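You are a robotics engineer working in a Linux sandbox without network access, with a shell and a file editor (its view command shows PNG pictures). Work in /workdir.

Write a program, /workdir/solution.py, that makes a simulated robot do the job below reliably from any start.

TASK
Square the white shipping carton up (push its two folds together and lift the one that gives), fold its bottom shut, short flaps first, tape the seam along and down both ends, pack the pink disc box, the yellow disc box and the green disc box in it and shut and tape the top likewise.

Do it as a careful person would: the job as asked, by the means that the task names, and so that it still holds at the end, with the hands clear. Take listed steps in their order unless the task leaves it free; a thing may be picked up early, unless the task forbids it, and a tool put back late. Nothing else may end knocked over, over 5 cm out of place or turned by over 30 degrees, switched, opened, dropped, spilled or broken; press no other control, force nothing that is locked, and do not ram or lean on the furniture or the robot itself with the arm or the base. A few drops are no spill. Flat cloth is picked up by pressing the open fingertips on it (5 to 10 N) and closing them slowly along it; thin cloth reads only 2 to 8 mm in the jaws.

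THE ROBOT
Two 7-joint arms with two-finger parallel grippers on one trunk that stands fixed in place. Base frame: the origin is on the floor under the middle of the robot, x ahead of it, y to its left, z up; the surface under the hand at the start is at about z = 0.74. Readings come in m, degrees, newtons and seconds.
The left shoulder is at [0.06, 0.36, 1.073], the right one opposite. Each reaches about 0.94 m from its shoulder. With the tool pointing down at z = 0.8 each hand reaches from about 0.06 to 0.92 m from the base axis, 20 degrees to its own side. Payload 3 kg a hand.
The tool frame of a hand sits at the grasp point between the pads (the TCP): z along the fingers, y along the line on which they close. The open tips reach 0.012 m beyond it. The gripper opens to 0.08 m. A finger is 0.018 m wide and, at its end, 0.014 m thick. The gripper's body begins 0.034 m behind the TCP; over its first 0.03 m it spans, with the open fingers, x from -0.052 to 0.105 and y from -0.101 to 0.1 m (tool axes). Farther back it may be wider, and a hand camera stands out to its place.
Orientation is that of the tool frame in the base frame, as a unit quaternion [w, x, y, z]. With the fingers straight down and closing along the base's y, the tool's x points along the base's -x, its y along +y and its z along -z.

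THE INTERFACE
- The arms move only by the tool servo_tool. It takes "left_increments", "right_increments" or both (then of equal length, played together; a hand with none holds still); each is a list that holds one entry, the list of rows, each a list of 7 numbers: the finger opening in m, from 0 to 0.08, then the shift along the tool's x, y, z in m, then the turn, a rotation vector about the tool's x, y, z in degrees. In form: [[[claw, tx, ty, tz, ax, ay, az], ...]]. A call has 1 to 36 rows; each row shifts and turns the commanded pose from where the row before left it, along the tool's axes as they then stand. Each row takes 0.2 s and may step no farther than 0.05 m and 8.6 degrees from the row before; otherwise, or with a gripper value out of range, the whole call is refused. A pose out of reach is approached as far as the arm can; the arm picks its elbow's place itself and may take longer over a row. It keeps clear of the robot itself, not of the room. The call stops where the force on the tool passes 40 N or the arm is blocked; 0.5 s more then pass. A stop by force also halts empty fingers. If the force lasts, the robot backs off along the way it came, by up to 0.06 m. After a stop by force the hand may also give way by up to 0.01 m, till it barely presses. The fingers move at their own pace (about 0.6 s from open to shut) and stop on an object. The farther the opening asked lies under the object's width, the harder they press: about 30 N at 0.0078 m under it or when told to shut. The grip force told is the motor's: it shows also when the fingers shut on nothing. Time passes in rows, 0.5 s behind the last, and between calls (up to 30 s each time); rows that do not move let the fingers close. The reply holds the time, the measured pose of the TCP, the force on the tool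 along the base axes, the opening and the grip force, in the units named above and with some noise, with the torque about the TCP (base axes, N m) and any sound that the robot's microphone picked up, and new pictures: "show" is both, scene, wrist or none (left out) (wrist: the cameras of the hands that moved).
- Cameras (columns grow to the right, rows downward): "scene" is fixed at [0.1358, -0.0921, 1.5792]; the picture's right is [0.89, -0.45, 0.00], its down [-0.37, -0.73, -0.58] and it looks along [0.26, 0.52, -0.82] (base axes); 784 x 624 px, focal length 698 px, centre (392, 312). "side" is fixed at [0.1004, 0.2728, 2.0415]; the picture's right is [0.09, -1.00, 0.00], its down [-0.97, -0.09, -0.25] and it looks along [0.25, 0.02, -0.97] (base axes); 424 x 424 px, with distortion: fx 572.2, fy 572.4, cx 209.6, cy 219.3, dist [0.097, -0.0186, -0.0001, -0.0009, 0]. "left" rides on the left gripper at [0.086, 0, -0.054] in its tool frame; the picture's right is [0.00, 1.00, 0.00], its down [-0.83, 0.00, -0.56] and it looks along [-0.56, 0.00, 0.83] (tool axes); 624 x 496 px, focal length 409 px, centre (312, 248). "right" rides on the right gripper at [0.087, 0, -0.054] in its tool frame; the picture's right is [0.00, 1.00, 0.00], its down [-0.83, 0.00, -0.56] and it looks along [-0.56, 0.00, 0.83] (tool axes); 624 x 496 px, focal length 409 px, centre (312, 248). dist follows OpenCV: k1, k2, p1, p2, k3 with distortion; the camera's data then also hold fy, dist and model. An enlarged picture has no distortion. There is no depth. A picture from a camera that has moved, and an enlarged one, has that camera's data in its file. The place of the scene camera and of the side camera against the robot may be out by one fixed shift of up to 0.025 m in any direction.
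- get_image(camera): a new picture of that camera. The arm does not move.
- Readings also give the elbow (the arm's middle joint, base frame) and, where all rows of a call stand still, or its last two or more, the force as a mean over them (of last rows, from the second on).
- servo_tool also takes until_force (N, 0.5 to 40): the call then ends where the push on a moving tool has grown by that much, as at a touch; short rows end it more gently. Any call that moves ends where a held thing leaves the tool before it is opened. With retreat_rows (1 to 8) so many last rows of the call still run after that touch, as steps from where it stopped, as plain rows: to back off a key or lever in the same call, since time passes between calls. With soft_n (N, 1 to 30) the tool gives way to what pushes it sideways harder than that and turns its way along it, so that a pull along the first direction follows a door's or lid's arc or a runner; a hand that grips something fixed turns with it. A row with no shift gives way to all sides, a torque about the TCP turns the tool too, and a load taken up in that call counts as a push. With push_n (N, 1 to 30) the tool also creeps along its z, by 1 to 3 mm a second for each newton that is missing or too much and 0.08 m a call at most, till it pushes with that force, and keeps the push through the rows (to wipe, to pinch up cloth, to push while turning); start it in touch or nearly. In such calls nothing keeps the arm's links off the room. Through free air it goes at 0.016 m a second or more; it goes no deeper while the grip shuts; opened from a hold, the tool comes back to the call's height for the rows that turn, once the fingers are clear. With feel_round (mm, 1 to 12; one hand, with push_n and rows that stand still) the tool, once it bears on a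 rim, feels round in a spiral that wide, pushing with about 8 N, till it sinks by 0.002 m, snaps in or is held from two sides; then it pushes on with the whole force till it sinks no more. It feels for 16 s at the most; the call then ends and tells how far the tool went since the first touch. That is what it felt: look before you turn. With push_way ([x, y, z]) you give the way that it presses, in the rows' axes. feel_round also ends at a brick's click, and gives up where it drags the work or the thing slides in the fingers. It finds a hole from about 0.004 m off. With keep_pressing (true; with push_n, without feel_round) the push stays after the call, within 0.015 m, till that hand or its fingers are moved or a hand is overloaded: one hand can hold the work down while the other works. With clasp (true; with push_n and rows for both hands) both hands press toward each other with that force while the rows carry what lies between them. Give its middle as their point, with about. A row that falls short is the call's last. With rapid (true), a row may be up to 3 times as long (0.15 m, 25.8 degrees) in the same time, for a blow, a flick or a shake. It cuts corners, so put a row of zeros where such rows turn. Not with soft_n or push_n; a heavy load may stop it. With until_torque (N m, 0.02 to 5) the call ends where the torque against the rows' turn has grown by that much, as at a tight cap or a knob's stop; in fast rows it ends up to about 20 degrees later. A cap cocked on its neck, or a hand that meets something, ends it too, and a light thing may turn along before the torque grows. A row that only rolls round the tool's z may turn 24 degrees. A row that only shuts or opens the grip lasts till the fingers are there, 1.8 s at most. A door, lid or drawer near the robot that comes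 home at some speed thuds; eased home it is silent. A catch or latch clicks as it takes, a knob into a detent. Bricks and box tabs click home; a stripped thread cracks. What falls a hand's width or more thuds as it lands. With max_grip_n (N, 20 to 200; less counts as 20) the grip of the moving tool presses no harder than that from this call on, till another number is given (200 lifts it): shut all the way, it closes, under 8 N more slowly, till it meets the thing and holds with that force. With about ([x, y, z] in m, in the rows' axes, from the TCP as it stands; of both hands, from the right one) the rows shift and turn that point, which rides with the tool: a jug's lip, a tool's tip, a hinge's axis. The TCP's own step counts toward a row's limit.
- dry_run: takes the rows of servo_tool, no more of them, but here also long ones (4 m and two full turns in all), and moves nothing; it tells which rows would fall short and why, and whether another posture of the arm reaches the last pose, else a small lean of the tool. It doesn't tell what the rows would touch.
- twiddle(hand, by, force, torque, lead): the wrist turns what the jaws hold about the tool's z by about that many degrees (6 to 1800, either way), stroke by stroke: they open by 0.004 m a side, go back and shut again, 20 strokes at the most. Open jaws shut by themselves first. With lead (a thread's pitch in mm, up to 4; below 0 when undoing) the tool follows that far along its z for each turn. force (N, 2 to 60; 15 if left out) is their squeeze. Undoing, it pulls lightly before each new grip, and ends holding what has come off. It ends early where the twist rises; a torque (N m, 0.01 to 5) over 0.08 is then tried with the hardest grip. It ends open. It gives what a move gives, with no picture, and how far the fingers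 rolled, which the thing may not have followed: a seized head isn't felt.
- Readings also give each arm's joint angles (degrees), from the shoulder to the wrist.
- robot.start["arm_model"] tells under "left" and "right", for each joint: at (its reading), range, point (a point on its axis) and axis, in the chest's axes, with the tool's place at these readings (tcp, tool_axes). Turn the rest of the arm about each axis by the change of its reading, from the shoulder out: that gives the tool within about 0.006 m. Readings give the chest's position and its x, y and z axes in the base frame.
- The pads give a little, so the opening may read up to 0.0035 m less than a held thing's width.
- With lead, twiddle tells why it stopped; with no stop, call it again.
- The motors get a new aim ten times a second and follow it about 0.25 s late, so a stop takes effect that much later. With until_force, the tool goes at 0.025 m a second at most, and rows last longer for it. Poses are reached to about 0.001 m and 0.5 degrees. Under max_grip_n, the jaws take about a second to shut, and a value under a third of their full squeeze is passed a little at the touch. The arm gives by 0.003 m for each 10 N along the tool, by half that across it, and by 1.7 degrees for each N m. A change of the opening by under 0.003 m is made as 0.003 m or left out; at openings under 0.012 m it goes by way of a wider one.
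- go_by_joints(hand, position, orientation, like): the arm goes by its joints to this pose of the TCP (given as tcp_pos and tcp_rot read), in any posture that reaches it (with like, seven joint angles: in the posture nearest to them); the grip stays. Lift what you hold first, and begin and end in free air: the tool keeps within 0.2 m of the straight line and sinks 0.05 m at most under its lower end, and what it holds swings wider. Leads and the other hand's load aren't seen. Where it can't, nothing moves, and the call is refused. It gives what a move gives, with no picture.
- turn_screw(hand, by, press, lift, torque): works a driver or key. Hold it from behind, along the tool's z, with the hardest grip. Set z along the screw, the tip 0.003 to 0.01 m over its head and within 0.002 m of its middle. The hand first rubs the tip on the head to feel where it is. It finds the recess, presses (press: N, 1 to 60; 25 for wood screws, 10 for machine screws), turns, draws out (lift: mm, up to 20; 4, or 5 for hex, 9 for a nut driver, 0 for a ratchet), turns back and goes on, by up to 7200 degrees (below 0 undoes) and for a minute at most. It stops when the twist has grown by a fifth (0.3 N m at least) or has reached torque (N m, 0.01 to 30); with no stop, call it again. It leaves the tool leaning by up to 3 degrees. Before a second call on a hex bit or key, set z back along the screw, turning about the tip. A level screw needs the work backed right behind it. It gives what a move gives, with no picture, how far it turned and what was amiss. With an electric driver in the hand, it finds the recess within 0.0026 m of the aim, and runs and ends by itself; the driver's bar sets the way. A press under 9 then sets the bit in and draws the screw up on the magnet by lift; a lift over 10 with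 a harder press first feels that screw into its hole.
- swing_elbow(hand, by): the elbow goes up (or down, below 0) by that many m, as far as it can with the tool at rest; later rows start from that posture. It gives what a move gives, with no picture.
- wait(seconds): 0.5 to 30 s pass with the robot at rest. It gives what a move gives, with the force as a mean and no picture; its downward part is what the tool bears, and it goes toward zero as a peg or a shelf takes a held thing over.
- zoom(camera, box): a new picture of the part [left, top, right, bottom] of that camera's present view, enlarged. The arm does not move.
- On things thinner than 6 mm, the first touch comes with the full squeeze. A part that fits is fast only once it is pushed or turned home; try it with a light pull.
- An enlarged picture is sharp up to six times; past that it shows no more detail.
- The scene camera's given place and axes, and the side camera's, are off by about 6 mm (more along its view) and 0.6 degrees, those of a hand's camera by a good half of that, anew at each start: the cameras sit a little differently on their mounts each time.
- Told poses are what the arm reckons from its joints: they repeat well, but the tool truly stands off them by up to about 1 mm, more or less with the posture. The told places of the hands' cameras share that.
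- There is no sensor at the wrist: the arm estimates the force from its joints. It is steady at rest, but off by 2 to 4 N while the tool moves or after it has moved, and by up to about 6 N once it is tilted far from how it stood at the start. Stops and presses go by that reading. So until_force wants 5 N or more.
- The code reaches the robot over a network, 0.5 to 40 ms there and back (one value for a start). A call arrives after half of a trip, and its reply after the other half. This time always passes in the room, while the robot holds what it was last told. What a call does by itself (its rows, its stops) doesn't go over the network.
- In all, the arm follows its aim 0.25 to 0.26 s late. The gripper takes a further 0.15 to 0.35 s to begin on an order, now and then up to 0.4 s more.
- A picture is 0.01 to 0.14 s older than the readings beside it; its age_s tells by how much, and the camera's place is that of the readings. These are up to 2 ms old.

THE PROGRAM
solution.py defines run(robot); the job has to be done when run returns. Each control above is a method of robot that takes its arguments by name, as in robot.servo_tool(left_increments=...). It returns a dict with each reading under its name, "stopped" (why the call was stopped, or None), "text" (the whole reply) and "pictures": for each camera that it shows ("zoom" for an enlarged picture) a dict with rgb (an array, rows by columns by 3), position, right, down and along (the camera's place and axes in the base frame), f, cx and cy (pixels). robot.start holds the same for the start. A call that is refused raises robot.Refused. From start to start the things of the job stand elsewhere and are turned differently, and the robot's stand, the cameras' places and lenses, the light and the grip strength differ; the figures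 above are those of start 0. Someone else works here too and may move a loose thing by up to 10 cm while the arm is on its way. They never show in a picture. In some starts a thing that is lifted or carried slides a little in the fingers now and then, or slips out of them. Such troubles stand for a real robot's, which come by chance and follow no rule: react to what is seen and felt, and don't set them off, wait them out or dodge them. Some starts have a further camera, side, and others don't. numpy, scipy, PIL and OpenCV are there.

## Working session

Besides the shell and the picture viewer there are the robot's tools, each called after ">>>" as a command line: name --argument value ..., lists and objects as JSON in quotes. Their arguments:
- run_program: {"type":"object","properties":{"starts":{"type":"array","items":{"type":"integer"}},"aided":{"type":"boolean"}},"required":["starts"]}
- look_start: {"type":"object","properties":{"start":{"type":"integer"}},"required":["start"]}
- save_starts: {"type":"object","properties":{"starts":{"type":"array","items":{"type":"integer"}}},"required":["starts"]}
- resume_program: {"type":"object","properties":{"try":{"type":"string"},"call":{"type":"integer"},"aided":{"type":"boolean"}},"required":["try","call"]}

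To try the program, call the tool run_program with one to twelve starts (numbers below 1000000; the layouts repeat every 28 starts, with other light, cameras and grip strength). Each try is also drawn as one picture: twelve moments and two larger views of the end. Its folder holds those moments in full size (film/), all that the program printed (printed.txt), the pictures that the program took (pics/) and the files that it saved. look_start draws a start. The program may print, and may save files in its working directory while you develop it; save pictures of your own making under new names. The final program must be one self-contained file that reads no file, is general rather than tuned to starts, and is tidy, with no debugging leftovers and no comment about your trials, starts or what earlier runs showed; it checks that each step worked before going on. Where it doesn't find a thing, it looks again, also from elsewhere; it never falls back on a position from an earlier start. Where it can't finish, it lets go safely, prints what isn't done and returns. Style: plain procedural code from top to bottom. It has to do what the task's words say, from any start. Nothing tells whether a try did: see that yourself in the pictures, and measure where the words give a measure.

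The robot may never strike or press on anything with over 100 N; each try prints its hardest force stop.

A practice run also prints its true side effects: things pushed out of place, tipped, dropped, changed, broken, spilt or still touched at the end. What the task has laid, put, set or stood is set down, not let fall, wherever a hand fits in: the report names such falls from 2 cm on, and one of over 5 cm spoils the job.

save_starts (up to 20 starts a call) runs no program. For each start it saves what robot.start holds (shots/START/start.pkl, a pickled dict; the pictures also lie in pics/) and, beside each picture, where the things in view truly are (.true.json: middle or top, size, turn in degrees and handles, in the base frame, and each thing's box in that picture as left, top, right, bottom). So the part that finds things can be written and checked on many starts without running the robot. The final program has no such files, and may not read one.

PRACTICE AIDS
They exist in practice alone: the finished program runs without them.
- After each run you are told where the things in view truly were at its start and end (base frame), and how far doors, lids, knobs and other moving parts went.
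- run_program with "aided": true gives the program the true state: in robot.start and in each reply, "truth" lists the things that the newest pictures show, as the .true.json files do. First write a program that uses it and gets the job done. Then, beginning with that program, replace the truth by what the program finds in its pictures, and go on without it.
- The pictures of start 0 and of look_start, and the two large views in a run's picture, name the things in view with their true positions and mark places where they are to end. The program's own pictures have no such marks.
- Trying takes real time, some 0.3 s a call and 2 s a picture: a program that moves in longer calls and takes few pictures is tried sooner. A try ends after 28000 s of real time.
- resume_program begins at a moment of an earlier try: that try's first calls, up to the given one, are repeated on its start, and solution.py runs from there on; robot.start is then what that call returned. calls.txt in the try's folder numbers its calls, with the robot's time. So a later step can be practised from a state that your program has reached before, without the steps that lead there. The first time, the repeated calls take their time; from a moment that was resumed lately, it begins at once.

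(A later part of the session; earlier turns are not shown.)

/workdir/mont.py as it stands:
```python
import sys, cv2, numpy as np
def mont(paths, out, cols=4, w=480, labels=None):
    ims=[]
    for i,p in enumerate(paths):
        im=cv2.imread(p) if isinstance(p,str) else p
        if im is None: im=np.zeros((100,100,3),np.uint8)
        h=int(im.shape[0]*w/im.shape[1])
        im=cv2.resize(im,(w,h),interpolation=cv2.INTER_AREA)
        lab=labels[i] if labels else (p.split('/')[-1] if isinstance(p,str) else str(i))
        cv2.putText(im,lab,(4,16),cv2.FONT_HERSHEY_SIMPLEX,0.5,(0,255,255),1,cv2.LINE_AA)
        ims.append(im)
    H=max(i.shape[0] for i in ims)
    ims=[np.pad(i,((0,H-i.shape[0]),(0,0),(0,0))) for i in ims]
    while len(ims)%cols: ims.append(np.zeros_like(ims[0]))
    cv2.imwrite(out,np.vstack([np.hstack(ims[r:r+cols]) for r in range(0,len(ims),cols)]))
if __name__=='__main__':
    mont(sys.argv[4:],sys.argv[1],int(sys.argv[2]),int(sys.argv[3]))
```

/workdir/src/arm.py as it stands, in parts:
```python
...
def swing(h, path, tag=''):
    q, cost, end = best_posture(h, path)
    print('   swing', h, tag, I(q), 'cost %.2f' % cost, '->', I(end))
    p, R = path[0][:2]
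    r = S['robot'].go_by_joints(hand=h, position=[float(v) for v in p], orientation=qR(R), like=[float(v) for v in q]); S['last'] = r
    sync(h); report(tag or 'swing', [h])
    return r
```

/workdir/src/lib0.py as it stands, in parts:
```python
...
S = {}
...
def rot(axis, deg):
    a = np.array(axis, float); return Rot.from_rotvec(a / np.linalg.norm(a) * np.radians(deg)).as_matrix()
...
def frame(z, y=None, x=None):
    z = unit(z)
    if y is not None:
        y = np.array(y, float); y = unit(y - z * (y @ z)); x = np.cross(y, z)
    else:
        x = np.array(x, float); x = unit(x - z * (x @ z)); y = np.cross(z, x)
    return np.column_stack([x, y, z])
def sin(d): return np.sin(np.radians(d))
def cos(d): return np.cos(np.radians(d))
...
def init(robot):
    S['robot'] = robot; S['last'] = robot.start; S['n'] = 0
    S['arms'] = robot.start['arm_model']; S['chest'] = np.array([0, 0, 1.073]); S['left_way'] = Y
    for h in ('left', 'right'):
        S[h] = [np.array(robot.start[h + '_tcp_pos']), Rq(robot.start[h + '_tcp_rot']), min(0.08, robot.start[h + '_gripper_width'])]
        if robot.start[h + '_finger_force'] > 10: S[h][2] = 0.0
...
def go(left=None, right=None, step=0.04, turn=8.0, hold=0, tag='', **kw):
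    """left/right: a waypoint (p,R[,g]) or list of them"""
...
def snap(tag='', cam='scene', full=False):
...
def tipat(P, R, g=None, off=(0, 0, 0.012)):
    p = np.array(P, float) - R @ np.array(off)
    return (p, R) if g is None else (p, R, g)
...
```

```bash
cd /workdir; ls; ls runs | tail -5; cat mk.sh; cat src/lib0.py
```

```text
kin.py
lay.py
mk.sh
mont.py
off.py
ortho.py
pics
runs
shots
show.sh
solution.py
src
start0
t1.py
v
016_start22
017_start22
018_start22
019_start22
020_start22
#!/bin/bash
cat src/lib0.py src/arm.py "$@" > solution.py
import numpy as np, cv2, pickle
from scipy.spatial.transform import Rotation as Rot

S = {}
_LOG = open('log.txt','w')
def print(*a):
    _LOG.write(' '.join(str(x) for x in a)+'\n'); _LOG.flush()
X, Y, Z = np.eye(3)
def Rq(q): return Rot.from_quat([q[1], q[2], q[3], q[0]]).as_matrix()
def qR(R):
    x, y, z, w = Rot.from_matrix(R).as_quat(); return [float(w), float(x), float(y), float(z)]
def rot(axis, deg):
    a = np.array(axis, float); return Rot.from_rotvec(a / np.linalg.norm(a) * np.radians(deg)).as_matrix()
def unit(v):
    v = np.array(v, float); return v / np.linalg.norm(v)
def frame(z, y=None, x=None):
    z = unit(z)
    if y is not None:
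        y = np.array(y, float); y = unit(y - z * (y @ z)); x = np.cross(y, z)
    else:
        x = np.array(x, float); x = unit(x - z * (x @ z)); y = np.cross(z, x)
    return np.column_stack([x, y, z])
def sin(d): return np.sin(np.radians(d))
def cos(d): return np.cos(np.radians(d))
DOWN = frame([0, 0, -1], [0, 1, 0])
def init(robot):
    S['robot'] = robot; S['last'] = robot.start; S['n'] = 0
    S['arms'] = robot.start['arm_model']; S['chest'] = np.array([0, 0, 1.073]); S['left_way'] = Y
    for h in ('left', 'right'):
        S[h] = [np.array(robot.start[h + '_tcp_pos']), Rq(robot.start[h + '_tcp_rot']), min(0.08, robot.start[h + '_gripper_width'])]
        if robot.start[h + '_finger_force'] > 10: S[h][2] = 0.0
def meas(h):
    r = S['last']; return np.array(r[h + '_tcp_pos']), Rq(r[h + '_tcp_rot'])
def sync(h):
    S[h][0], S[h][1] = meas(h)
def go(left=None, right=None, step=0.04, turn=8.0, hold=0, tag='', **kw):
    """left/right: a waypoint (p,R[,g]) or list of them"""
    paths = {h: (w if isinstance(w, list) else [w]) for h, w in (('left', left), ('right', right)) if w is not None}
    m = max(len(w) for w in paths.values())
    cur = {h: list(S[h]) for h in paths}; rows = {h: [] for h in paths}; poses = {h: [] for h in paths}
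    for k in range(m):
        seg = {}; n = 1
        for h, w in paths.items():
            wp = w[min(k, len(w) - 1)]; p0, R0, g0 = cur[h]
            p = p0 if wp[0] is None else np.array(wp[0], float); R = R0 if wp[1] is None else wp[1]; g = wp[2] if len(wp) > 2 else g0
            rv = Rot.from_matrix(R0.T @ R).as_rotvec()
            n = int(max(n, np.ceil(np.linalg.norm(p - p0) / step - 1e-6), np.ceil(np.degrees(np.linalg.norm(rv)) / turn - 1e-6)))
            seg[h] = (p0, R0, p, rv, g); cur[h] = [p, R, g]
        for h, (p0, R0, p, rv, g) in seg.items():
            pa, Ra = p0, R0
            for i in range(1, n + 1):
                pb = p0 + (p - p0) * i / n; Rb = R0 @ Rot.from_rotvec(rv * i / n).as_matrix()
                rows[h].append([float(v) for v in (g, *(Ra.T @ (pb - pa)), *np.degrees(Rot.from_matrix(Ra.T @ Rb).as_rotvec()))]); pa, Ra = pb, Rb
                poses[h].append([pb, Rb, g])
    for h in paths:
        for _ in range(hold): rows[h].append([float(cur[h][2])] + [0.0] * 6); poses[h].append(poses[h][-1])
    N = len(next(iter(rows.values())))
    show = kw.pop('show', None)
    for k in range(0, N, 36):
        a = dict(kw)
        if show and k + 36 >= N: a['show'] = show
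        r = S['robot'].servo_tool(**{h + '_increments': [rows[h][k:k + 36]] for h in paths}, **a); S['last'] = r
        for h in paths: S[h] = list(poses[h][min(k + 35, N - 1)])
        if r['stopped'] or 'commanded pose' in r['text'] or 'push_n' in kw or 'soft_n' in kw:
            for h in paths: sync(h)
            if r['stopped']: break
    report(tag, paths)
    return r
KNOWN = ('time_s', 'left_', 'right_', 'chest', 'left joints allow', 'right joints allow', 'stops so far')
def I(v): return ','.join('%d' % round(x) for x in v)
def report(tag, hands):
    r = S['last']; s = '[%s] t=%.1f' % (tag, r['time_s'])
    for h in hands:
        e = (meas(h)[0] - S[h][0]) * 1000
        s += ' | %s p=%s e=%s F=%s' % (h[0].upper(), I(meas(h)[0] * 1000), I(e), I(r[h + '_ft_force']))
        if S.get('torque'): s += ' T=%s' % r[h + '_torque']
        if S[h][2] < 0.005: s += ' g=%.1f' % (r[h + '_gripper_width'] * 1000)
        if S.get('joints'): s += ' q=%s el=%s' % (I(r[h + '_joint angles']), I(np.array(r[h + '_elbow']) * 100))
    if tag or r['stopped']: print(s)
    for l in r['text'].split('\n'):
        if not l.startswith(KNOWN): print('     !!', l[:110])
def save(name, pic):
    cv2.imwrite(name + '.png', pic['rgb'][:, :, ::-1]); pickle.dump(pic, open(name + '.pkl', 'wb'))
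def truth(r=None):
    r = r or S['last']; T = {}
    for t in r.get('truth') or []: T[t['name'].replace('white shipping carton', 'C').strip()] = t
    return T
def snap(tag='', cam='scene', full=False):
    r = S['robot'].get_image(camera=cam); T = truth(r); S['n'] += 1
    save('s%02d_%s' % (S['n'], tag), r['pictures'][cam])
    s = '   <%s>' % tag
    for k, t in T.items():
        if 'now' in t and abs(t['now']) > 1.5 and k != 'C back wall': s += ' %s=%.0f' % (''.join(w[0] for w in k.split()[1:]), t['now'])
    for k, t in T.items():
        if 'now' not in t and k in S.get('watch',('C',)): s += ' | %s %s yaw %s tilt %s %s' % (k, t.get('centre', t.get('top')), t.get('yaw'), t.get('tilt'), t.get('foot_top_z', ''))
    print(s)
    if full: print(r.get('truth'))
    return T
CAM_P = np.array([0.0865, 0, -0.054])
CAM_R = np.column_stack([[0, 1, 0], [-0.828, 0, -0.5607], [-0.5607, 0, 0.828]])
def cam_pose(eye, target, right):
    Rc = frame(np.array(target, float) - eye, x=right); R = Rc @ CAM_R.T
    return np.array(eye) - R @ CAM_P, R
def zoom_at(h, P, half, name):
    p, R = meas(h); d = (R @ CAM_R).T @ (np.array(P) - p - R @ CAM_P)
    u, v = 312 + 409 * d[0] / d[2], 248 + 409 * d[1] / d[2]
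    r = S['robot'].zoom(camera=h, box=[max(0, int(u - half)), max(0, int(v - half * .8)), min(624, int(u + half)), min(496, int(v + half * .8))]); save(name, r['pictures']['zoom'])
def tipat(P, R, g=None, off=(0, 0, 0.012)):
    p = np.array(P, float) - R @ np.array(off)
    return (p, R) if g is None else (p, R, g)
ROLLER = np.array([0.141,-0.0505,0.0])
def grasp_rel(beta, gx=-0.036, gz=0.002, sgn=-1):
    return np.array([gx,-0.0185,gz]), frame([sin(beta),0,-cos(beta)], x=sgn*np.array([cos(beta),0,sin(beta)]))
def gun_R(travel, lean):
    t = unit(travel); gz = np.cross(-Z, -t)
    return rot(np.cross(Z, t), lean) @ np.column_stack([-Z, -t, gz])
def gun_tool(P, Rg, rel):
    return (np.array(P) + Rg @ (rel[0] - ROLLER), Rg @ rel[1], 0.0)
```

```bash
cd /workdir; cat src/arm.py; echo ------; cat src/e4.py; echo -----; tail -n +$(( $(wc -l < src/lib0.py) + $(wc -l < src/arm.py) + 1 )) runs/019_start22/solution.py; echo ----; cat src/e5.py; cat show.sh
```

```text
def arm_chain(h, Q):
    """Tool places, tool axes, joint points and joint axes for a batch of joint readings."""
    m = S['arms'][h]
    R, t, points, axes = np.tile(np.eye(3), (len(Q), 1, 1)), np.zeros((len(Q), 3)), [], []
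    for i in range(7):
        a, p = unit(m['axis'][i]), np.array(m['point'][i])
        points.append(R @ p + t)
        axes.append(R @ a)
        Ri = Rot.from_rotvec(np.radians(Q[:, i:i + 1] - m['at'][i]) * a).as_matrix()
        t, R = t + np.einsum('nij,nj->ni', R, p - Ri @ p), R @ Ri
    chest = S['chest']
    return R @ np.array(m['tcp']) + t + chest, R @ np.array(m['tool_axes']).T, np.stack(points, 1) + chest, np.stack(axes, 1)


def arm_solve(h, Q, p, R, rounds):
    """Moves each posture to the pose by the least joint motion, as the servo does."""
    for _ in range(rounds + 1):
        pp, RR, points, axes = arm_chain(h, Q)
        e = np.hstack([p - pp, 0.3 * Rot.from_matrix(R @ RR.transpose(0, 2, 1)).as_rotvec()])
        if _ == rounds:
            return Q, np.linalg.norm(e, axis=1), points
        J = np.concatenate([np.cross(axes, pp[:, None] - points), 0.3 * axes], 2)
        dq = (J @ np.linalg.solve(J.transpose(0, 2, 1) @ J + 1e-4 * np.eye(6), e[..., None]))[..., 0]
        Q = Q + np.degrees(dq / np.maximum(1, np.abs(dq).max(1, keepdims=True) / 0.4))


def posture_cost(h, Q, points):
    low, high = np.array(S['arms'][h]['range']).T
    margin = np.minimum(Q - low, high - Q)
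    cost = (np.clip(1 - margin / 25, 0, None) ** 2).sum(1) + 20 * (margin.min(1) < 2)
    elbow = points[:, 3]
    cost += np.clip((1.15 - elbow[:, 2]) / 0.15, 0, None) ** 2
    if h == 'left':
        cost += np.clip(((elbow - points[:, 1]) @ S['left_way'] + 0.0) / 0.03, 0, None) ** 2
    return cost


def densify(path, step=0.04, turn=12):
    out = [path[0][:2]]
    for w in path[1:]:
        p0, R0 = out[-1]
        rv = Rot.from_matrix(R0.T @ w[1]).as_rotvec()
        n = int(np.ceil(max(np.linalg.norm(w[0] - p0) / step, np.degrees(np.linalg.norm(rv)) / turn, 1e-6)))
        out += [(p0 + (w[0] - p0) * i / n, R0 @ Rot.from_rotvec(rv * i / n).as_matrix()) for i in range(1, n + 1)]
    return out


def follow_cost(h, Q, path):
    worst = np.zeros(len(Q))
    for p, R in densify(path):
        before = Q
        Q, error, points = arm_solve(h, Q, p, R, 3)
        jump = np.clip(np.abs(Q - before).max(1) / 25 - 1, 0, None)
        worst = np.maximum(worst, posture_cost(h, Q, points) + error * 1000 * (error > 0.001) + jump)
    return worst, Q


def best_posture(h, path, now=None):
    """The posture at the path's first pose from which the arm follows the whole path best."""
    now = np.array(S['last'][h + '_joint angles'] if now is None else now, float)
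    low, high = np.array(S['arms'][h]['range']).T
    seeds = np.array([[a, 25, b, 120, c, 55, 0] for a in (-60, -30, 0, 30, 60) for b in (-60, -30, 0, 30, 60) for c in (-110, -40, 40, 110)], float)
    seeds = np.vstack([now, seeds])
    p, R = path[0][:2]
    twist = Rot.from_matrix(arm_chain(h, seeds)[1].transpose(0, 2, 1) @ R).as_quat()
    seeds[:, 6] += np.degrees(2 * np.arctan2(twist[:, 2], twist[:, 3])) * np.sign(np.dot(S['arms'][h]['axis'][6], S['arms'][h]['tool_axes'][2]))
    Q, error, points = arm_solve(h, seeds, p, R, 20)
    middle = (low + high) / 2
    Q = (Q - middle + 180) % 360 - 180 + middle
    Q = Q[(error < 0.001) & (Q > low).all(1) & (Q < high).all(1)]
    if not len(Q):
        return None, np.inf, None
    cost, ends = follow_cost(h, Q, path)
    way = np.zeros(len(Q))
    for s in (0.25, 0.5, 0.75):
        between = now + (Q - now) * s
        way = np.maximum(way, posture_cost(h, between, arm_chain(h, between)[2]))
    total = cost + 0.5 * way + 0.3 * (np.abs(Q - now)[:, :6] / 90).sum(1) ** 2 / 4
    k = np.argmin(total)
    return Q[k], cost[k], ends[k]


def swing(h, path, tag=''):
    q, cost, end = best_posture(h, path)
    print('   swing', h, tag, I(q), 'cost %.2f' % cost, '->', I(end))
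    p, R = path[0][:2]
    r = S['robot'].go_by_joints(hand=h, position=[float(v) for v in p], orientation=qR(R), like=[float(v) for v in q]); S['last'] = r
    sync(h); report(tag or 'swing', [h])
    return r
------
def run(robot):
    init(robot); S['watch']=('C',); S['joints']=1
    C = np.array([0.57,0.19,0.74]); u = -Y; w = X
    PL = C - 0.1*u; PR = C + 0.24*u; A = C + 0.1*u
    RL = RR = frame(-Z, x=u)
    go((PL - 0.03*u + 0.25*Z, RL, 0.04), (PR + 0.03*u + 0.2*Z, RR, 0.04))
    go(tipat(PL - 0.02*u + 0.02*Z, RL), tipat(PR + 0.02*u + 0.02*Z, RR), step=0.02)
    go([tipat(PL - 0.02*u + .0005*Z, RL),tipat(PL - 0.009*u + .0005*Z, RL)], tipat(PR + 0.02*u + .001*Z, RR), step=0.005)
    def poses(th,rho,pre,sh):
        a=A-sh*u
        pl=a-(0.2*cos(rho)-pre/2)*u+(0.2*sin(rho)+0.004)*Z; pr=a+(0.14*cos(th-rho)-pre/2)*u+(0.14*sin(th-rho)+0.003)*Z
        tl=max(0,th-rho-22); tr=max(0,rho-48)
        return tipat(pl,frame(-Z*cos(tl)+u*sin(tl),x=u),off=(0.009,0,0.0085)), tipat(pr,frame(-Z*cos(tr)-u*sin(tr),x=u),off=(-0.009,0,0.005))
    def arc(keys,tag,hold=2):
        keys=np.array(keys,float); ps=[]
        for a,b in zip(keys,keys[1:]):
            n=int(np.ceil(max(abs(b-a)*[1/4,1/3,300,100]))); ps+=[poses(*(a+(b-a)*i/n)) for i in range(1,n+1)]
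        go([p[0] for p in ps],[p[1] for p in ps],hold=hold,tag=tag); snap(tag,'side')
    go(*poses(2,0,0,0),step=0.005)
    arc([(2,0,0.0,0),(2,0,0.02,0),(6,0,0.026,0),(12,0,0.022,0),(20,0,0.016,0),(45,25,0.01,0),(90,53,0.004,0)],'a90',5)
    arc([(90,53,0.004,0),(122,65,0.003,0)],'a122',5)
    for k in range(3):
        S['last']=r=robot.wait(seconds=6); print(r['left_ft_force'],r['right_ft_force'])
    arc([(122,65,0.003,0),(160,80,0.0,0)],'a160',5)
    for k in range(2):
        S['last']=r=robot.wait(seconds=3); print(r['left_ft_force'],r['right_ft_force'])
    arc([(160,80,0.0,0),(130,70,0.002,0.03)],'a130',5)
    arc([(130,70,0.002,0.03),(105,72,0.002,0.06)],'a105',5)
    arc([(105,72,0.002,0.06),(85,72,0.0,0.06)],'a85',5)
    go((S['left'][0]-0.03*u+0.05*Z,None),(S['right'][0]+0.03*u+0.03*Z,None),step=0.006,tag='off'); snap('free','side')
    robot.wait(seconds=20); snap('free10','side')
-----
def clasp(c,s,psi,a,cam,gap,g=0.06):
    e=rot(Y,psi)@Z; R=frame(-s*cos(a)*Y-sin(a)*e,x=cam*e)
    return tipat(c+s*(0.073+gap)*Y,R,g,off=(0.009*cam,0,0.012))
def run(robot):
    robot.start['arm_model']=robot.start.get('arm_model') or pickle.load(open('/workdir/shots/22/start.pkl','rb'))['arm_model']
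    init(robot); S['joints']=1; S['watch']=('C',)
    c=np.array([0.568,0.1116,0.84])
    def both(c,t,gap):
        p=c+rot(Y,t)@np.array([0,0,0.04]); return (clasp(p,1,t-90,15,1,gap),clasp(p,-1,t-90,15,1,gap))
    go((S['left'][0]+0.08*Z+0.03*Y,None),(S['right'][0]+0.25*Z-0.05*Y,None))
    path=[both(c+0.15*Z,0,0.06),both(c,0,0.03),both(c+0.06*Z,45,0),both(c+0.02*Z,90,0)]
    swing('left',[p[0] for p in path]); swing('right',[p[1] for p in path])
    go(*both(c,0,0.03),tag='pre',step=0.02); snap('pre','side')
    go(*both(c,0,0.0),tag='touch',step=0.004,hold=2); snap('touch','side')
    go(*both(c,0,-0.004),tag='sq',step=0.004,hold=3); snap('sq','side')
    for k in range(3):
        ps=[both(np.array([0.568,c[1],0.74+0.12*sin(t)+0.1*cos(t)+0.01]),t,-0.004) for t in np.arange(k*30,k*30+31,5)]
        go([p[0] for p in ps],[p[1] for p in ps],hold=2,tag='turn',step=0.01); snap('turn','side')
    c[2]=0.861
    go(*both(c,90,-0.004),tag='down',step=0.003,hold=3); snap('down','side')
    go(*both(c,90,0.02),tag='open',step=0.003,hold=3); snap('open','side')
    go(*both(c+0.2*Z,90,0.06),step=0.03); snap('free','side',full=True); snap('free')
----
def run(robot):
    robot.start['arm_model']=robot.start.get('arm_model') or pickle.load(open('/workdir/shots/22/start.pkl','rb'))['arm_model']
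    init(robot); S['joints']=0; S['watch']=('C',)
    c=np.array([0.5695,0.111,0.91])
    go(left=([0.45,0.35,1.15],frame(-Z,x=-Y)),right=([0.45,0.0,1.15],None))
    R=frame(-Z*cos(12)-Y*sin(12),x=-Y)
    def at(d,phi,r=0.05,dz=0):
        H=c-0.1015*d-0.0035*Z-0.01*Y
        P=H+r*(sin(phi)*d+cos(phi)*Z)+0.0015*(sin(phi)*Z-cos(phi)*d)
        return tipat(P-0.014*d+dz*Z,R,0.0)
    d=X
    swing('right',[at(d,-25,dz=0.1),at(d,-25),at(d,90),at(-d,-25),at(-d,90)])
    go(right=at(d,-25),step=0.02)
    go(right=[at(d,a) for a in range(-20,91,10)],hold=2,tag='90'); snap('90','side')
    go(right=at(d,90,dz=0.08),hold=2,step=0.02); snap('rel','side')
    robot.wait(seconds=10); snap('rel10','side')
    go(right=[at(d,a) for a in range(30,91,10)],step=0.02); robot.wait(seconds=20)
    go(right=at(d,90,dz=0.08),hold=2,step=0.02); snap('relhold','side')
    go(right=[at(d,a) for a in range(30,91,10)]+[at(d,90,dz=-0.016)],step=0.005,hold=2,tag='over'); snap('over','side')
    go(right=at(d,90,dz=0.08),hold=2,step=0.02); snap('relover','side')
    d=-X
    go(right=[at(d,-25,dz=0.1),at(d,-25)],step=0.02)
    go(right=[at(d,a) for a in range(-20,91,10)]+[at(d,90,dz=-0.016)],hold=2,step=0.008,tag='over'); snap('over','side')
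    robot.wait(seconds=20)
    go(right=at(d,90,dz=0.08),hold=2,step=0.02); snap('rel','side')
    go(right=([0.5,-0.1,1.15],None)); robot.wait(seconds=20); snap('end','side')
#!/bin/bash
# show.sh [cols] [w] : montage of the s*.png of the newest run
R=$(ls -d runs/* | tail -1); python3 mont.py v/a.png ${1:-4} ${2:-480} $R/s[0-9]*.png; cut -c1-${3:-330} $R/log.txt
```

```bash
cd /workdir; ./show.sh 4 400 260; ls runs/019_start22 runs/019_start22/film | head -50
```

```text
   swing right  49,14,5,100,-9,76,-33 cost 24.76 -> 42,91,0,-11,-10,108,-51
[swing] t=114.1 | R p=432,104,1063 e=0,0,0 F=0,1,1
[90] t=119.2 | R p=507,108,941 e=3,4,22 F=-1,0,38 g=0.0
   <90> rbf=20 rw=82 btf=-4 ftf=4 lw=82 | C [0.627, 0.187, 0.864] yaw -180.0 tilt 90 [0.81, 0.917]
   <rel> rbf=6 rw=82 lw=82 | C [0.634, 0.182, 0.86] yaw -179.0 tilt 90 [0.811, 0.91]
   <rel10> rbf=6 rw=82 lw=82 | C [0.634, 0.182, 0.86] yaw -179.0 tilt 90 [0.811, 0.91]
   <relhold> rbf=23 rw=84 lw=84 | C [0.632, 0.18, 0.86] yaw 180.0 tilt 90 [0.811, 0.91]
[over] t=162.2 | R p=506,107,919 e=2,3,15 F=0,-1,28 g=0.0
   <over> rbf=66 rw=86 bbf=-2 btf=-3 ftf=4 lw=86 | C [0.624, 0.181, 0.865] yaw 178.0 tilt 90 [0.81, 0.921]
   <relover> rbf=32 rw=86 lw=86 | C [0.627, 0.177, 0.86] yaw 178.0 tilt 90 [0.811, 0.91]
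     !! right hand out of reach, approached as far as the arm can: row 9 (row 9: the arm is stretched; short by 0.014 
[over] t=172.6 | R p=584,103,990 e=-51,-1,86 F=1,1,1 g=0.0
   <over> rbf=32 rw=86 lw=86 | C [0.627, 0.177, 0.86] yaw 178.0 tilt 90 [0.811, 0.91]
   <rel> rbf=32 rw=86 lw=86 | C [0.627, 0.177, 0.86] yaw 178.0 tilt 90 [0.811, 0.91]
   <end> rbf=32 rw=86 | C [0.627, 0.177, 0.86] yaw 178.0 tilt 90 [0.811, 0.91]
runs/019_start22:
calls.txt
film
film.png
log.txt
pics
printed.txt
s01_pre.pkl
s01_pre.png
s02_touch.pkl
s02_touch.png
s03_sq.pkl
s03_sq.png
s04_turn.pkl
s04_turn.png
s05_turn.pkl
s05_turn.png
s06_turn.pkl
s06_turn.png
s07_down.pkl
s07_down.png
s08_open.pkl
s08_open.png
s09_free.pkl
s09_free.png
s10_free.pkl
s10_free.png
solution.py

runs/019_start22/film:
00_79s.png
01_85s.png
02_85s.png
03_93s.png
04_93s.png
05_99s.png
06_99s.png
07_106s.png
08_106s.png
09_108s.png
10_108s.png
11_108s.png
```

View /workdir/v/a.png

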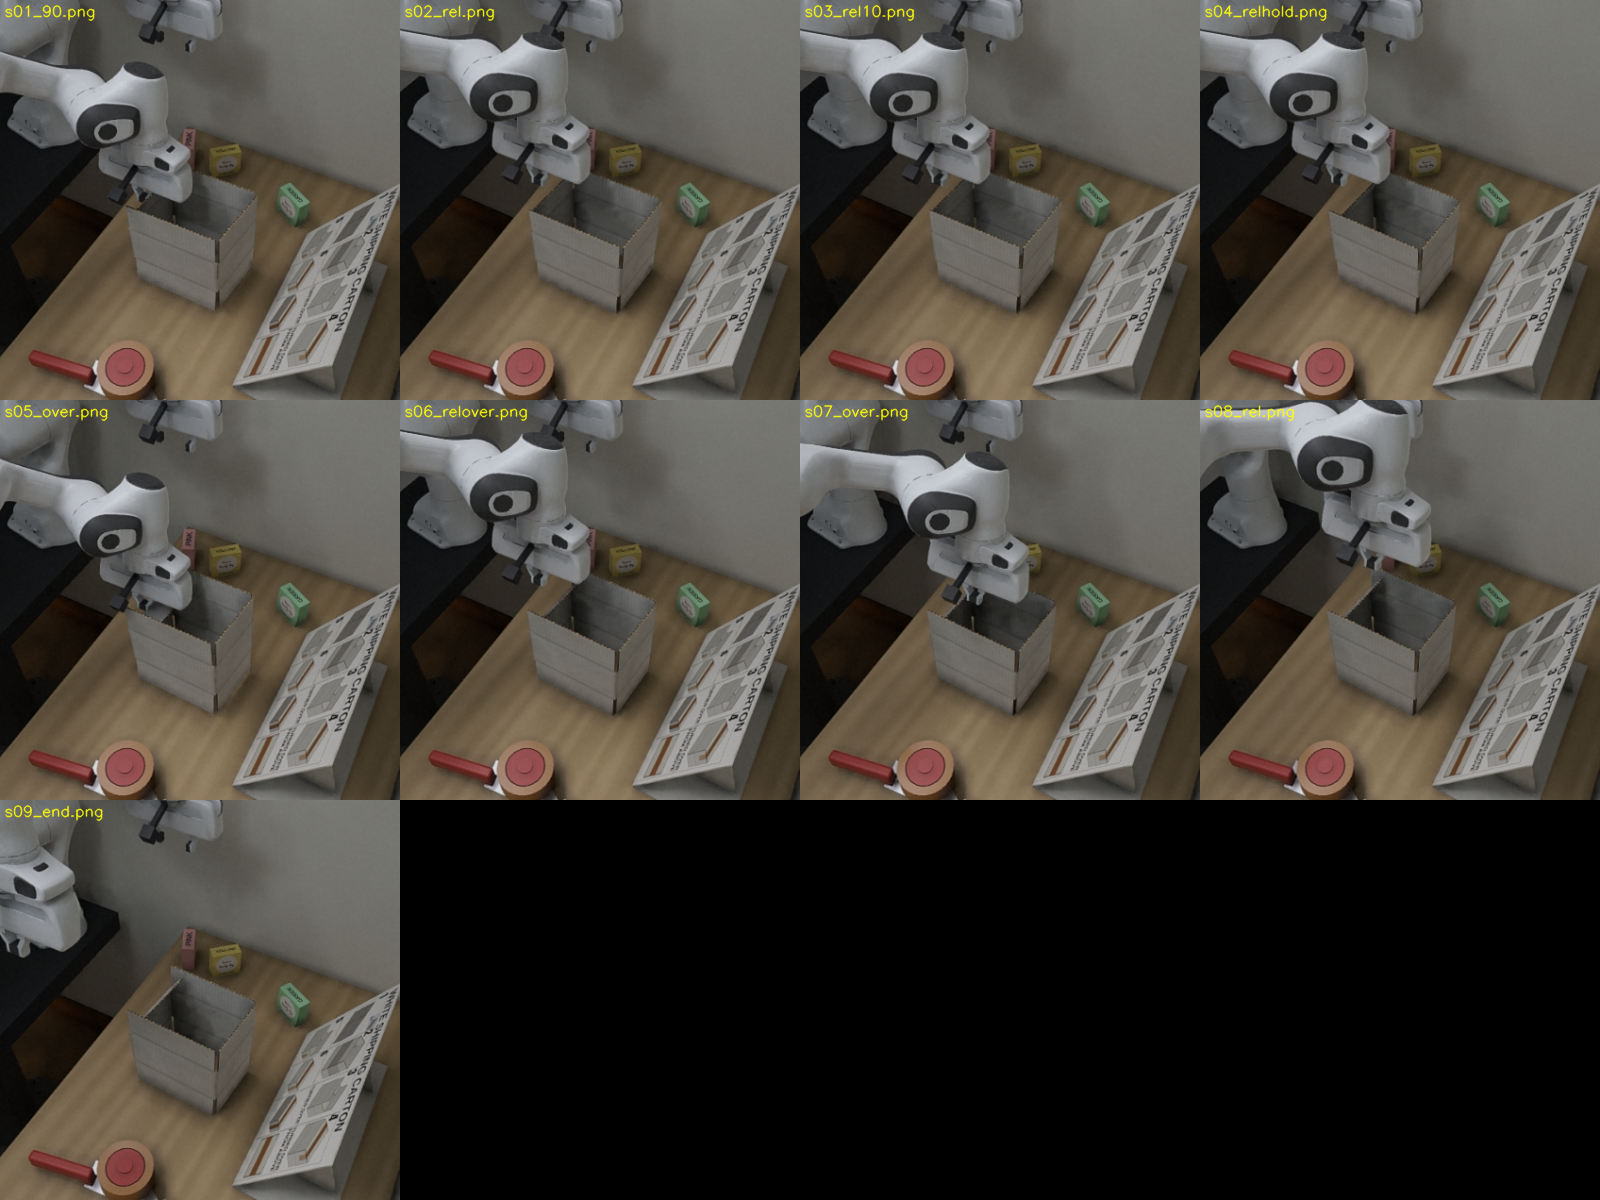

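View /workdir/start0/pics/000_scene.png

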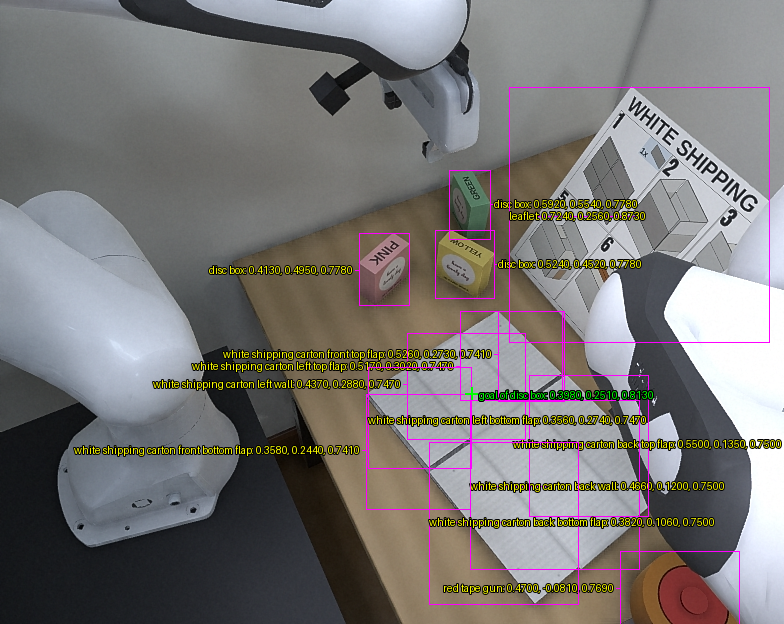

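```bash
cd /workdir; cat > src/e6.py <<'EOF'
def run(robot):
    robot.start['arm_model']=robot.start.get('arm_model') or pickle.load(open('/workdir/shots/22/start.pkl','rb'))['arm_model']
    init(robot); S['joints']=0; S['watch']=('C',)
    c=np.array([0.5695,0.111,0.91])
    go(left=(S['left'][0]+0.1*Z,None),right=(S['right'][0]+0.1*Z,None))
    RL=frame(-Z,x=X); PL=c+0.0715*Y+0.065*X+0.058*Z
    swing('left',[(PL+0.2*Z,RL),(PL,RL)])
    R=rot(Y,-30)@frame(-Z*cos(12)-Y*sin(12),x=-Y)
    def at(phi,r=0.055,dz=0,d=X):
        H=c-0.1015*d-0.0035*Z-0.012*Y
        P=H+r*(sin(phi)*d+cos(phi)*Z)+0.008*(sin(phi)*Z-cos(phi)*d)
        return tipat(P+dz*Z,R,0.0,off=(0,0,0.004))
    swing('right',[at(-25,dz=0.2),at(-25),at(90)])
    snap('0','side')
    go(left=[(PL+0.05*Z,RL,0.04),(PL,RL,0.04)]); go(left=(None,None,0.0),hold=5,tag='pinch')
    go(right=at(-25),step=0.03,tag='pre'); snap('pre','side')
    for a0,a1 in ((-20,30),(30,60),(60,90)):
        go(right=[at(a) for a in range(a0,a1+1,10)],hold=2,tag=str(a1)); snap(str(a1),'side')
    def rel(tag):
        go(right=at(20,r=0.065),hold=2,step=0.02,tag=tag); snap(tag,'side')
    rel('rel')
    robot.wait(seconds=20); snap('rel20','side')
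    go(right=[at(a) for a in range(30,91,10)],step=0.02); robot.wait(seconds=30); robot.wait(seconds=30)
    rel('relhold')
    for k in range(3):
        go(right=[at(a) for a in range(30,91,10)],step=0.02,hold=2); go(right=at(20,r=0.065),step=0.02)
    rel('relrep')
    go(right=[at(a) for a in range(30,106,5)],step=0.005,hold=2,tag='105'); snap('105','side')
    rel('relover')
EOF
./mk.sh src/e6.py
```

```text
(no output)
```

>>> resume_program --try "019_start22" --call 46 --aided true

```text
start 22: the program ran to its end; ended at 237 s after 35 calls; force stops 0; side effects: none; picture: runs/021_start22/film.png
truly, at the start (base frame, m): white shipping carton middle [0.57, 0.19, 0.741], turned -90.0 degrees; disc box middle [0.439, 0.422, 0.778], turned 115.0 degrees; white shipping carton inside top [0.525, 0.19, 0.813], turned -90.0 degrees; disc box middle [0.542, 0.429, 0.778], turned 42.0 degrees; disc box middle [0.754, 0.37, 0.778], turned 150.0 degrees; white shipping carton back bottom flap middle [0.485, 0.05, 0.75], turned to 0.0 degrees (shut 90.0, open 0.0); white shipping carton right bottom flap middle [0.488, 0.02, 0.744], turned to -0.0 degrees (shut 90.0, open 0.0); white shipping carton back wall middle [0.57, 0.05, 0.75], turned to 178.0 degrees (shut 90.0, open 0.0); white shipping carton right wall middle [0.57, 0.02, 0.744], turned to 2.0 degrees (shut 90.0, open 0.0); white shipping carton back top flap middle [0.655, 0.05, 0.75], turned to 0.0 degrees (shut 90.0, open 0.0); white shipping carton right top flap middle [0.652, 0.02, 0.744], turned to -0.0 degrees (shut 90.0, open 0.0); red tape gun middle [0.589, -0.186, 0.769], turned 10.0 degrees; white shipping carton front bottom flap middle [0.485, 0.19, 0.741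], turned to 0.0 degrees (shut 90.0, open 0.0); white shipping carton left bottom flap middle [0.488, 0.22, 0.747], turned to 0.0 degrees (shut 90.0, open 0.0); white shipping carton left wall middle [0.57, 0.22, 0.747], turned to 2.0 degrees (shut 90.0, open 0.0); white shipping carton front top flap middle [0.655, 0.19, 0.741], turned to 0.0 degrees (shut 90.0, open 0.0)
truly, at the end (base frame, m): white shipping carton middle [0.663, 0.181, 0.86], turned -179.0 degrees; disc box middle [0.439, 0.422, 0.778], turned 115.0 degrees; white shipping carton inside top [0.665, 0.11, 0.905], turned -179.0 degrees; disc box middle [0.542, 0.429, 0.778], turned 42.0 degrees; disc box middle [0.754, 0.37, 0.778], turned 150.0 degrees; white shipping carton right bottom flap middle [0.559, 0.108, 0.942], turned to 7.3 degrees (shut 90.0, open 0.0); white shipping carton right wall middle [0.554, 0.108, 0.86], turned to 82.5 degrees (shut 90.0, open 0.0); white shipping carton back bottom flap middle [0.648, 0.039, 0.946], turned to 0.0 degrees (shut 90.0, open 0.0); white shipping carton front bottom flap middle [0.663, 0.181, 0.946], turned to 0.0 degrees (shut 90.0, open 0.0); white shipping carton right top flap middle [0.554, 0.108, 0.778], turned to 0.1 degrees (shut 90.0, open 0.0); white shipping carton back wall middle [0.648, 0.039, 0.86], turned to 97.5 degrees (shut 90.0, open 0.0); white shipping carton left bottom flap middle [0.757, 0.112, 0.942], turned to 0.0 degrees (shut 90.0, open 0.0); white shipping carton back top flap middle [0.648, 0.039, 0.775], turned to 0.8 degrees (shut 90.0, open 0.0); white shipping carton front top flap middle [0.663, 0.181, 0.775], turned to 0.5 degrees (shut 90.0, open 0.0); white shipping carton left wall middle [0.757, 0.112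, 0.86], turned to 82.5 degrees (shut 90.0, open 0.0); white shipping carton left top flap middle [0.757, 0.112, 0.778], turned to 0.0 degrees (shut 90.0, open 0.0)
truly, parts that move: white shipping carton back bottom flap turns from 90 (shut) to 0 (open) degrees: 0 at the start, 0 to 0 on the way, 0 at the end; white shipping carton right bottom flap turns from 90 (shut) to 0 (open) degrees: -0 at the start, -0 to 23 on the way, 7.3 at the end; white shipping carton back wall turns from 90 (shut) to 0 (open) degrees: 178 at the start, 90.1 to 178 on the way, 97.5 at the end; white shipping carton right wall turns from 90 (shut) to 0 (open) degrees: 2 at the start, 2 to 89.9 on the way, 82.5 at the end; white shipping carton back top flap turns from 90 (shut) to 0 (open) degrees: 0 at the start, -0.5 to 1.1 on the way, 0.8 at the end; white shipping carton right top flap turns from 90 (shut) to 0 (open) degrees: -0 at the start, -0 to 0.1 on the way, 0.1 at the end; white shipping carton front bottom flap turns from 90 (shut) to 0 (open) degrees: 0 at the start, 0 to 0 on the way, 0 at the end; white shipping carton left bottom flap turns from 90 (shut) to 0 (open) degrees: 0 at the start, 0 to 0 on the way, 0 at the end
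```

```bash
cd /workdir; ./show.sh 4 400 260
```

```text
   swing left  37,7,-21,95,3,78,-165 cost 0.00 -> 36,17,-20,114,7,51,-168
[swing] t=115.2 | L p=634,183,1168 e=0,0,0 F=0,0,0
   swing right  30,3,31,107,-36,71,-14 cost 0.00 -> 29,28,23,108,-57,52,2
[swing] t=118.8 | R p=436,100,1156 e=0,0,0 F=1,1,1
   <0> rw=90 lw=90 | C [0.569, 0.182, 0.86] yaw 180.0 tilt 90 [0.811, 0.91]
[] t=122.1 | L p=634,182,1149 e=0,0,0 F=-1,-3,0
     !! the left forearm leant on something, up to 24 N
     !! stopped in row 2 (left hand): the arm was blocked (forearm on something outside); the commanded pose is now th
[pinch] t=124.2 | L p=635,182,1149 e=0,0,0 F=-1,-2,0 g=0.0
     !! the left forearm leant on something, up to 6 N
[pre] t=126.2 | R p=435,100,956 e=-1,0,0 F=0,1,1 g=0.0
     !! the left forearm leant on something, up to 9 N
   <pre> rw=90 lw=90 | C [0.569, 0.182, 0.86] yaw 180.0 tilt 90 [0.811, 0.91]
[30] t=128.3 | R p=487,100,962 e=0,0,0 F=0,0,1 g=0.0
   <30> rw=86 lw=86 | C [0.611, 0.184, 0.86] yaw -179.0 tilt 90 [0.811, 0.91]
[60] t=130.0 | R p=509,100,945 e=-1,0,0 F=0,1,1 g=0.0
   <60> rbf=2 rw=85 lw=85 | C [0.637, 0.185, 0.86] yaw -180.0 tilt 90 [0.811, 0.91]
[90] t=131.8 | R p=521,102,925 e=0,2,7 F=-2,1,14 g=0.0
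     !! the left forearm leant on something, up to 5 N
   <90> rbf=7 rw=85 lw=85 | C [0.647, 0.186, 0.86] yaw -179.0 tilt 90 [0.811, 0.91]
[rel] t=133.5 | R p=480,100,974 e=0,0,0 F=-1,1,1 g=0.0
     !! the left forearm leant on something, up to 5 N
   <rel> rw=85 lw=85 | C [0.647, 0.184, 0.86] yaw -179.0 tilt 90 [0.811, 0.91]
   <rel20> rw=85 lw=85 | C [0.647, 0.184, 0.86] yaw -179.0 tilt 90 [0.811, 0.91]
[relhold] t=218.7 | R p=481,99,974 e=1,0,0 F=1,0,1 g=0.0
     !! the left forearm leant on something, up to 6 N
   <relhold> rw=84 lw=84 | C [0.648, 0.184, 0.86] yaw -179.0 tilt 90 [0.811, 0.91]
     !! the left forearm leant on something, up to 5 N
     !! the left forearm leant on something, up to 5 N
[relrep] t=230.8 | R p=482,99,973 e=1,-1,-1 F=1,-1,1 g=0.0
   <relrep> rw=84 lw=84 | C [0.649, 0.183, 0.86] yaw -179.0 tilt 90 [0.811, 0.91]
[105] t=235.3 | R p=522,100,907 e=1,0,4 F=0,2,7 g=0.0
   <105> rbf=23 rw=84 lw=84 | C [0.651, 0.184, 0.86] yaw -179.0 tilt 90 [0.811, 0.91]
[relover] t=237.2 | R p=481,99,973 e=0,-1,0 F=0,1,1 g=0.0
     !! the left forearm leant on something, up to 4 N
   <relover> rbf=7 rw=82 lw=82 | C [0.663, 0.181, 0.86] yaw -179.0 tilt 90 [0.811, 0.91]
```

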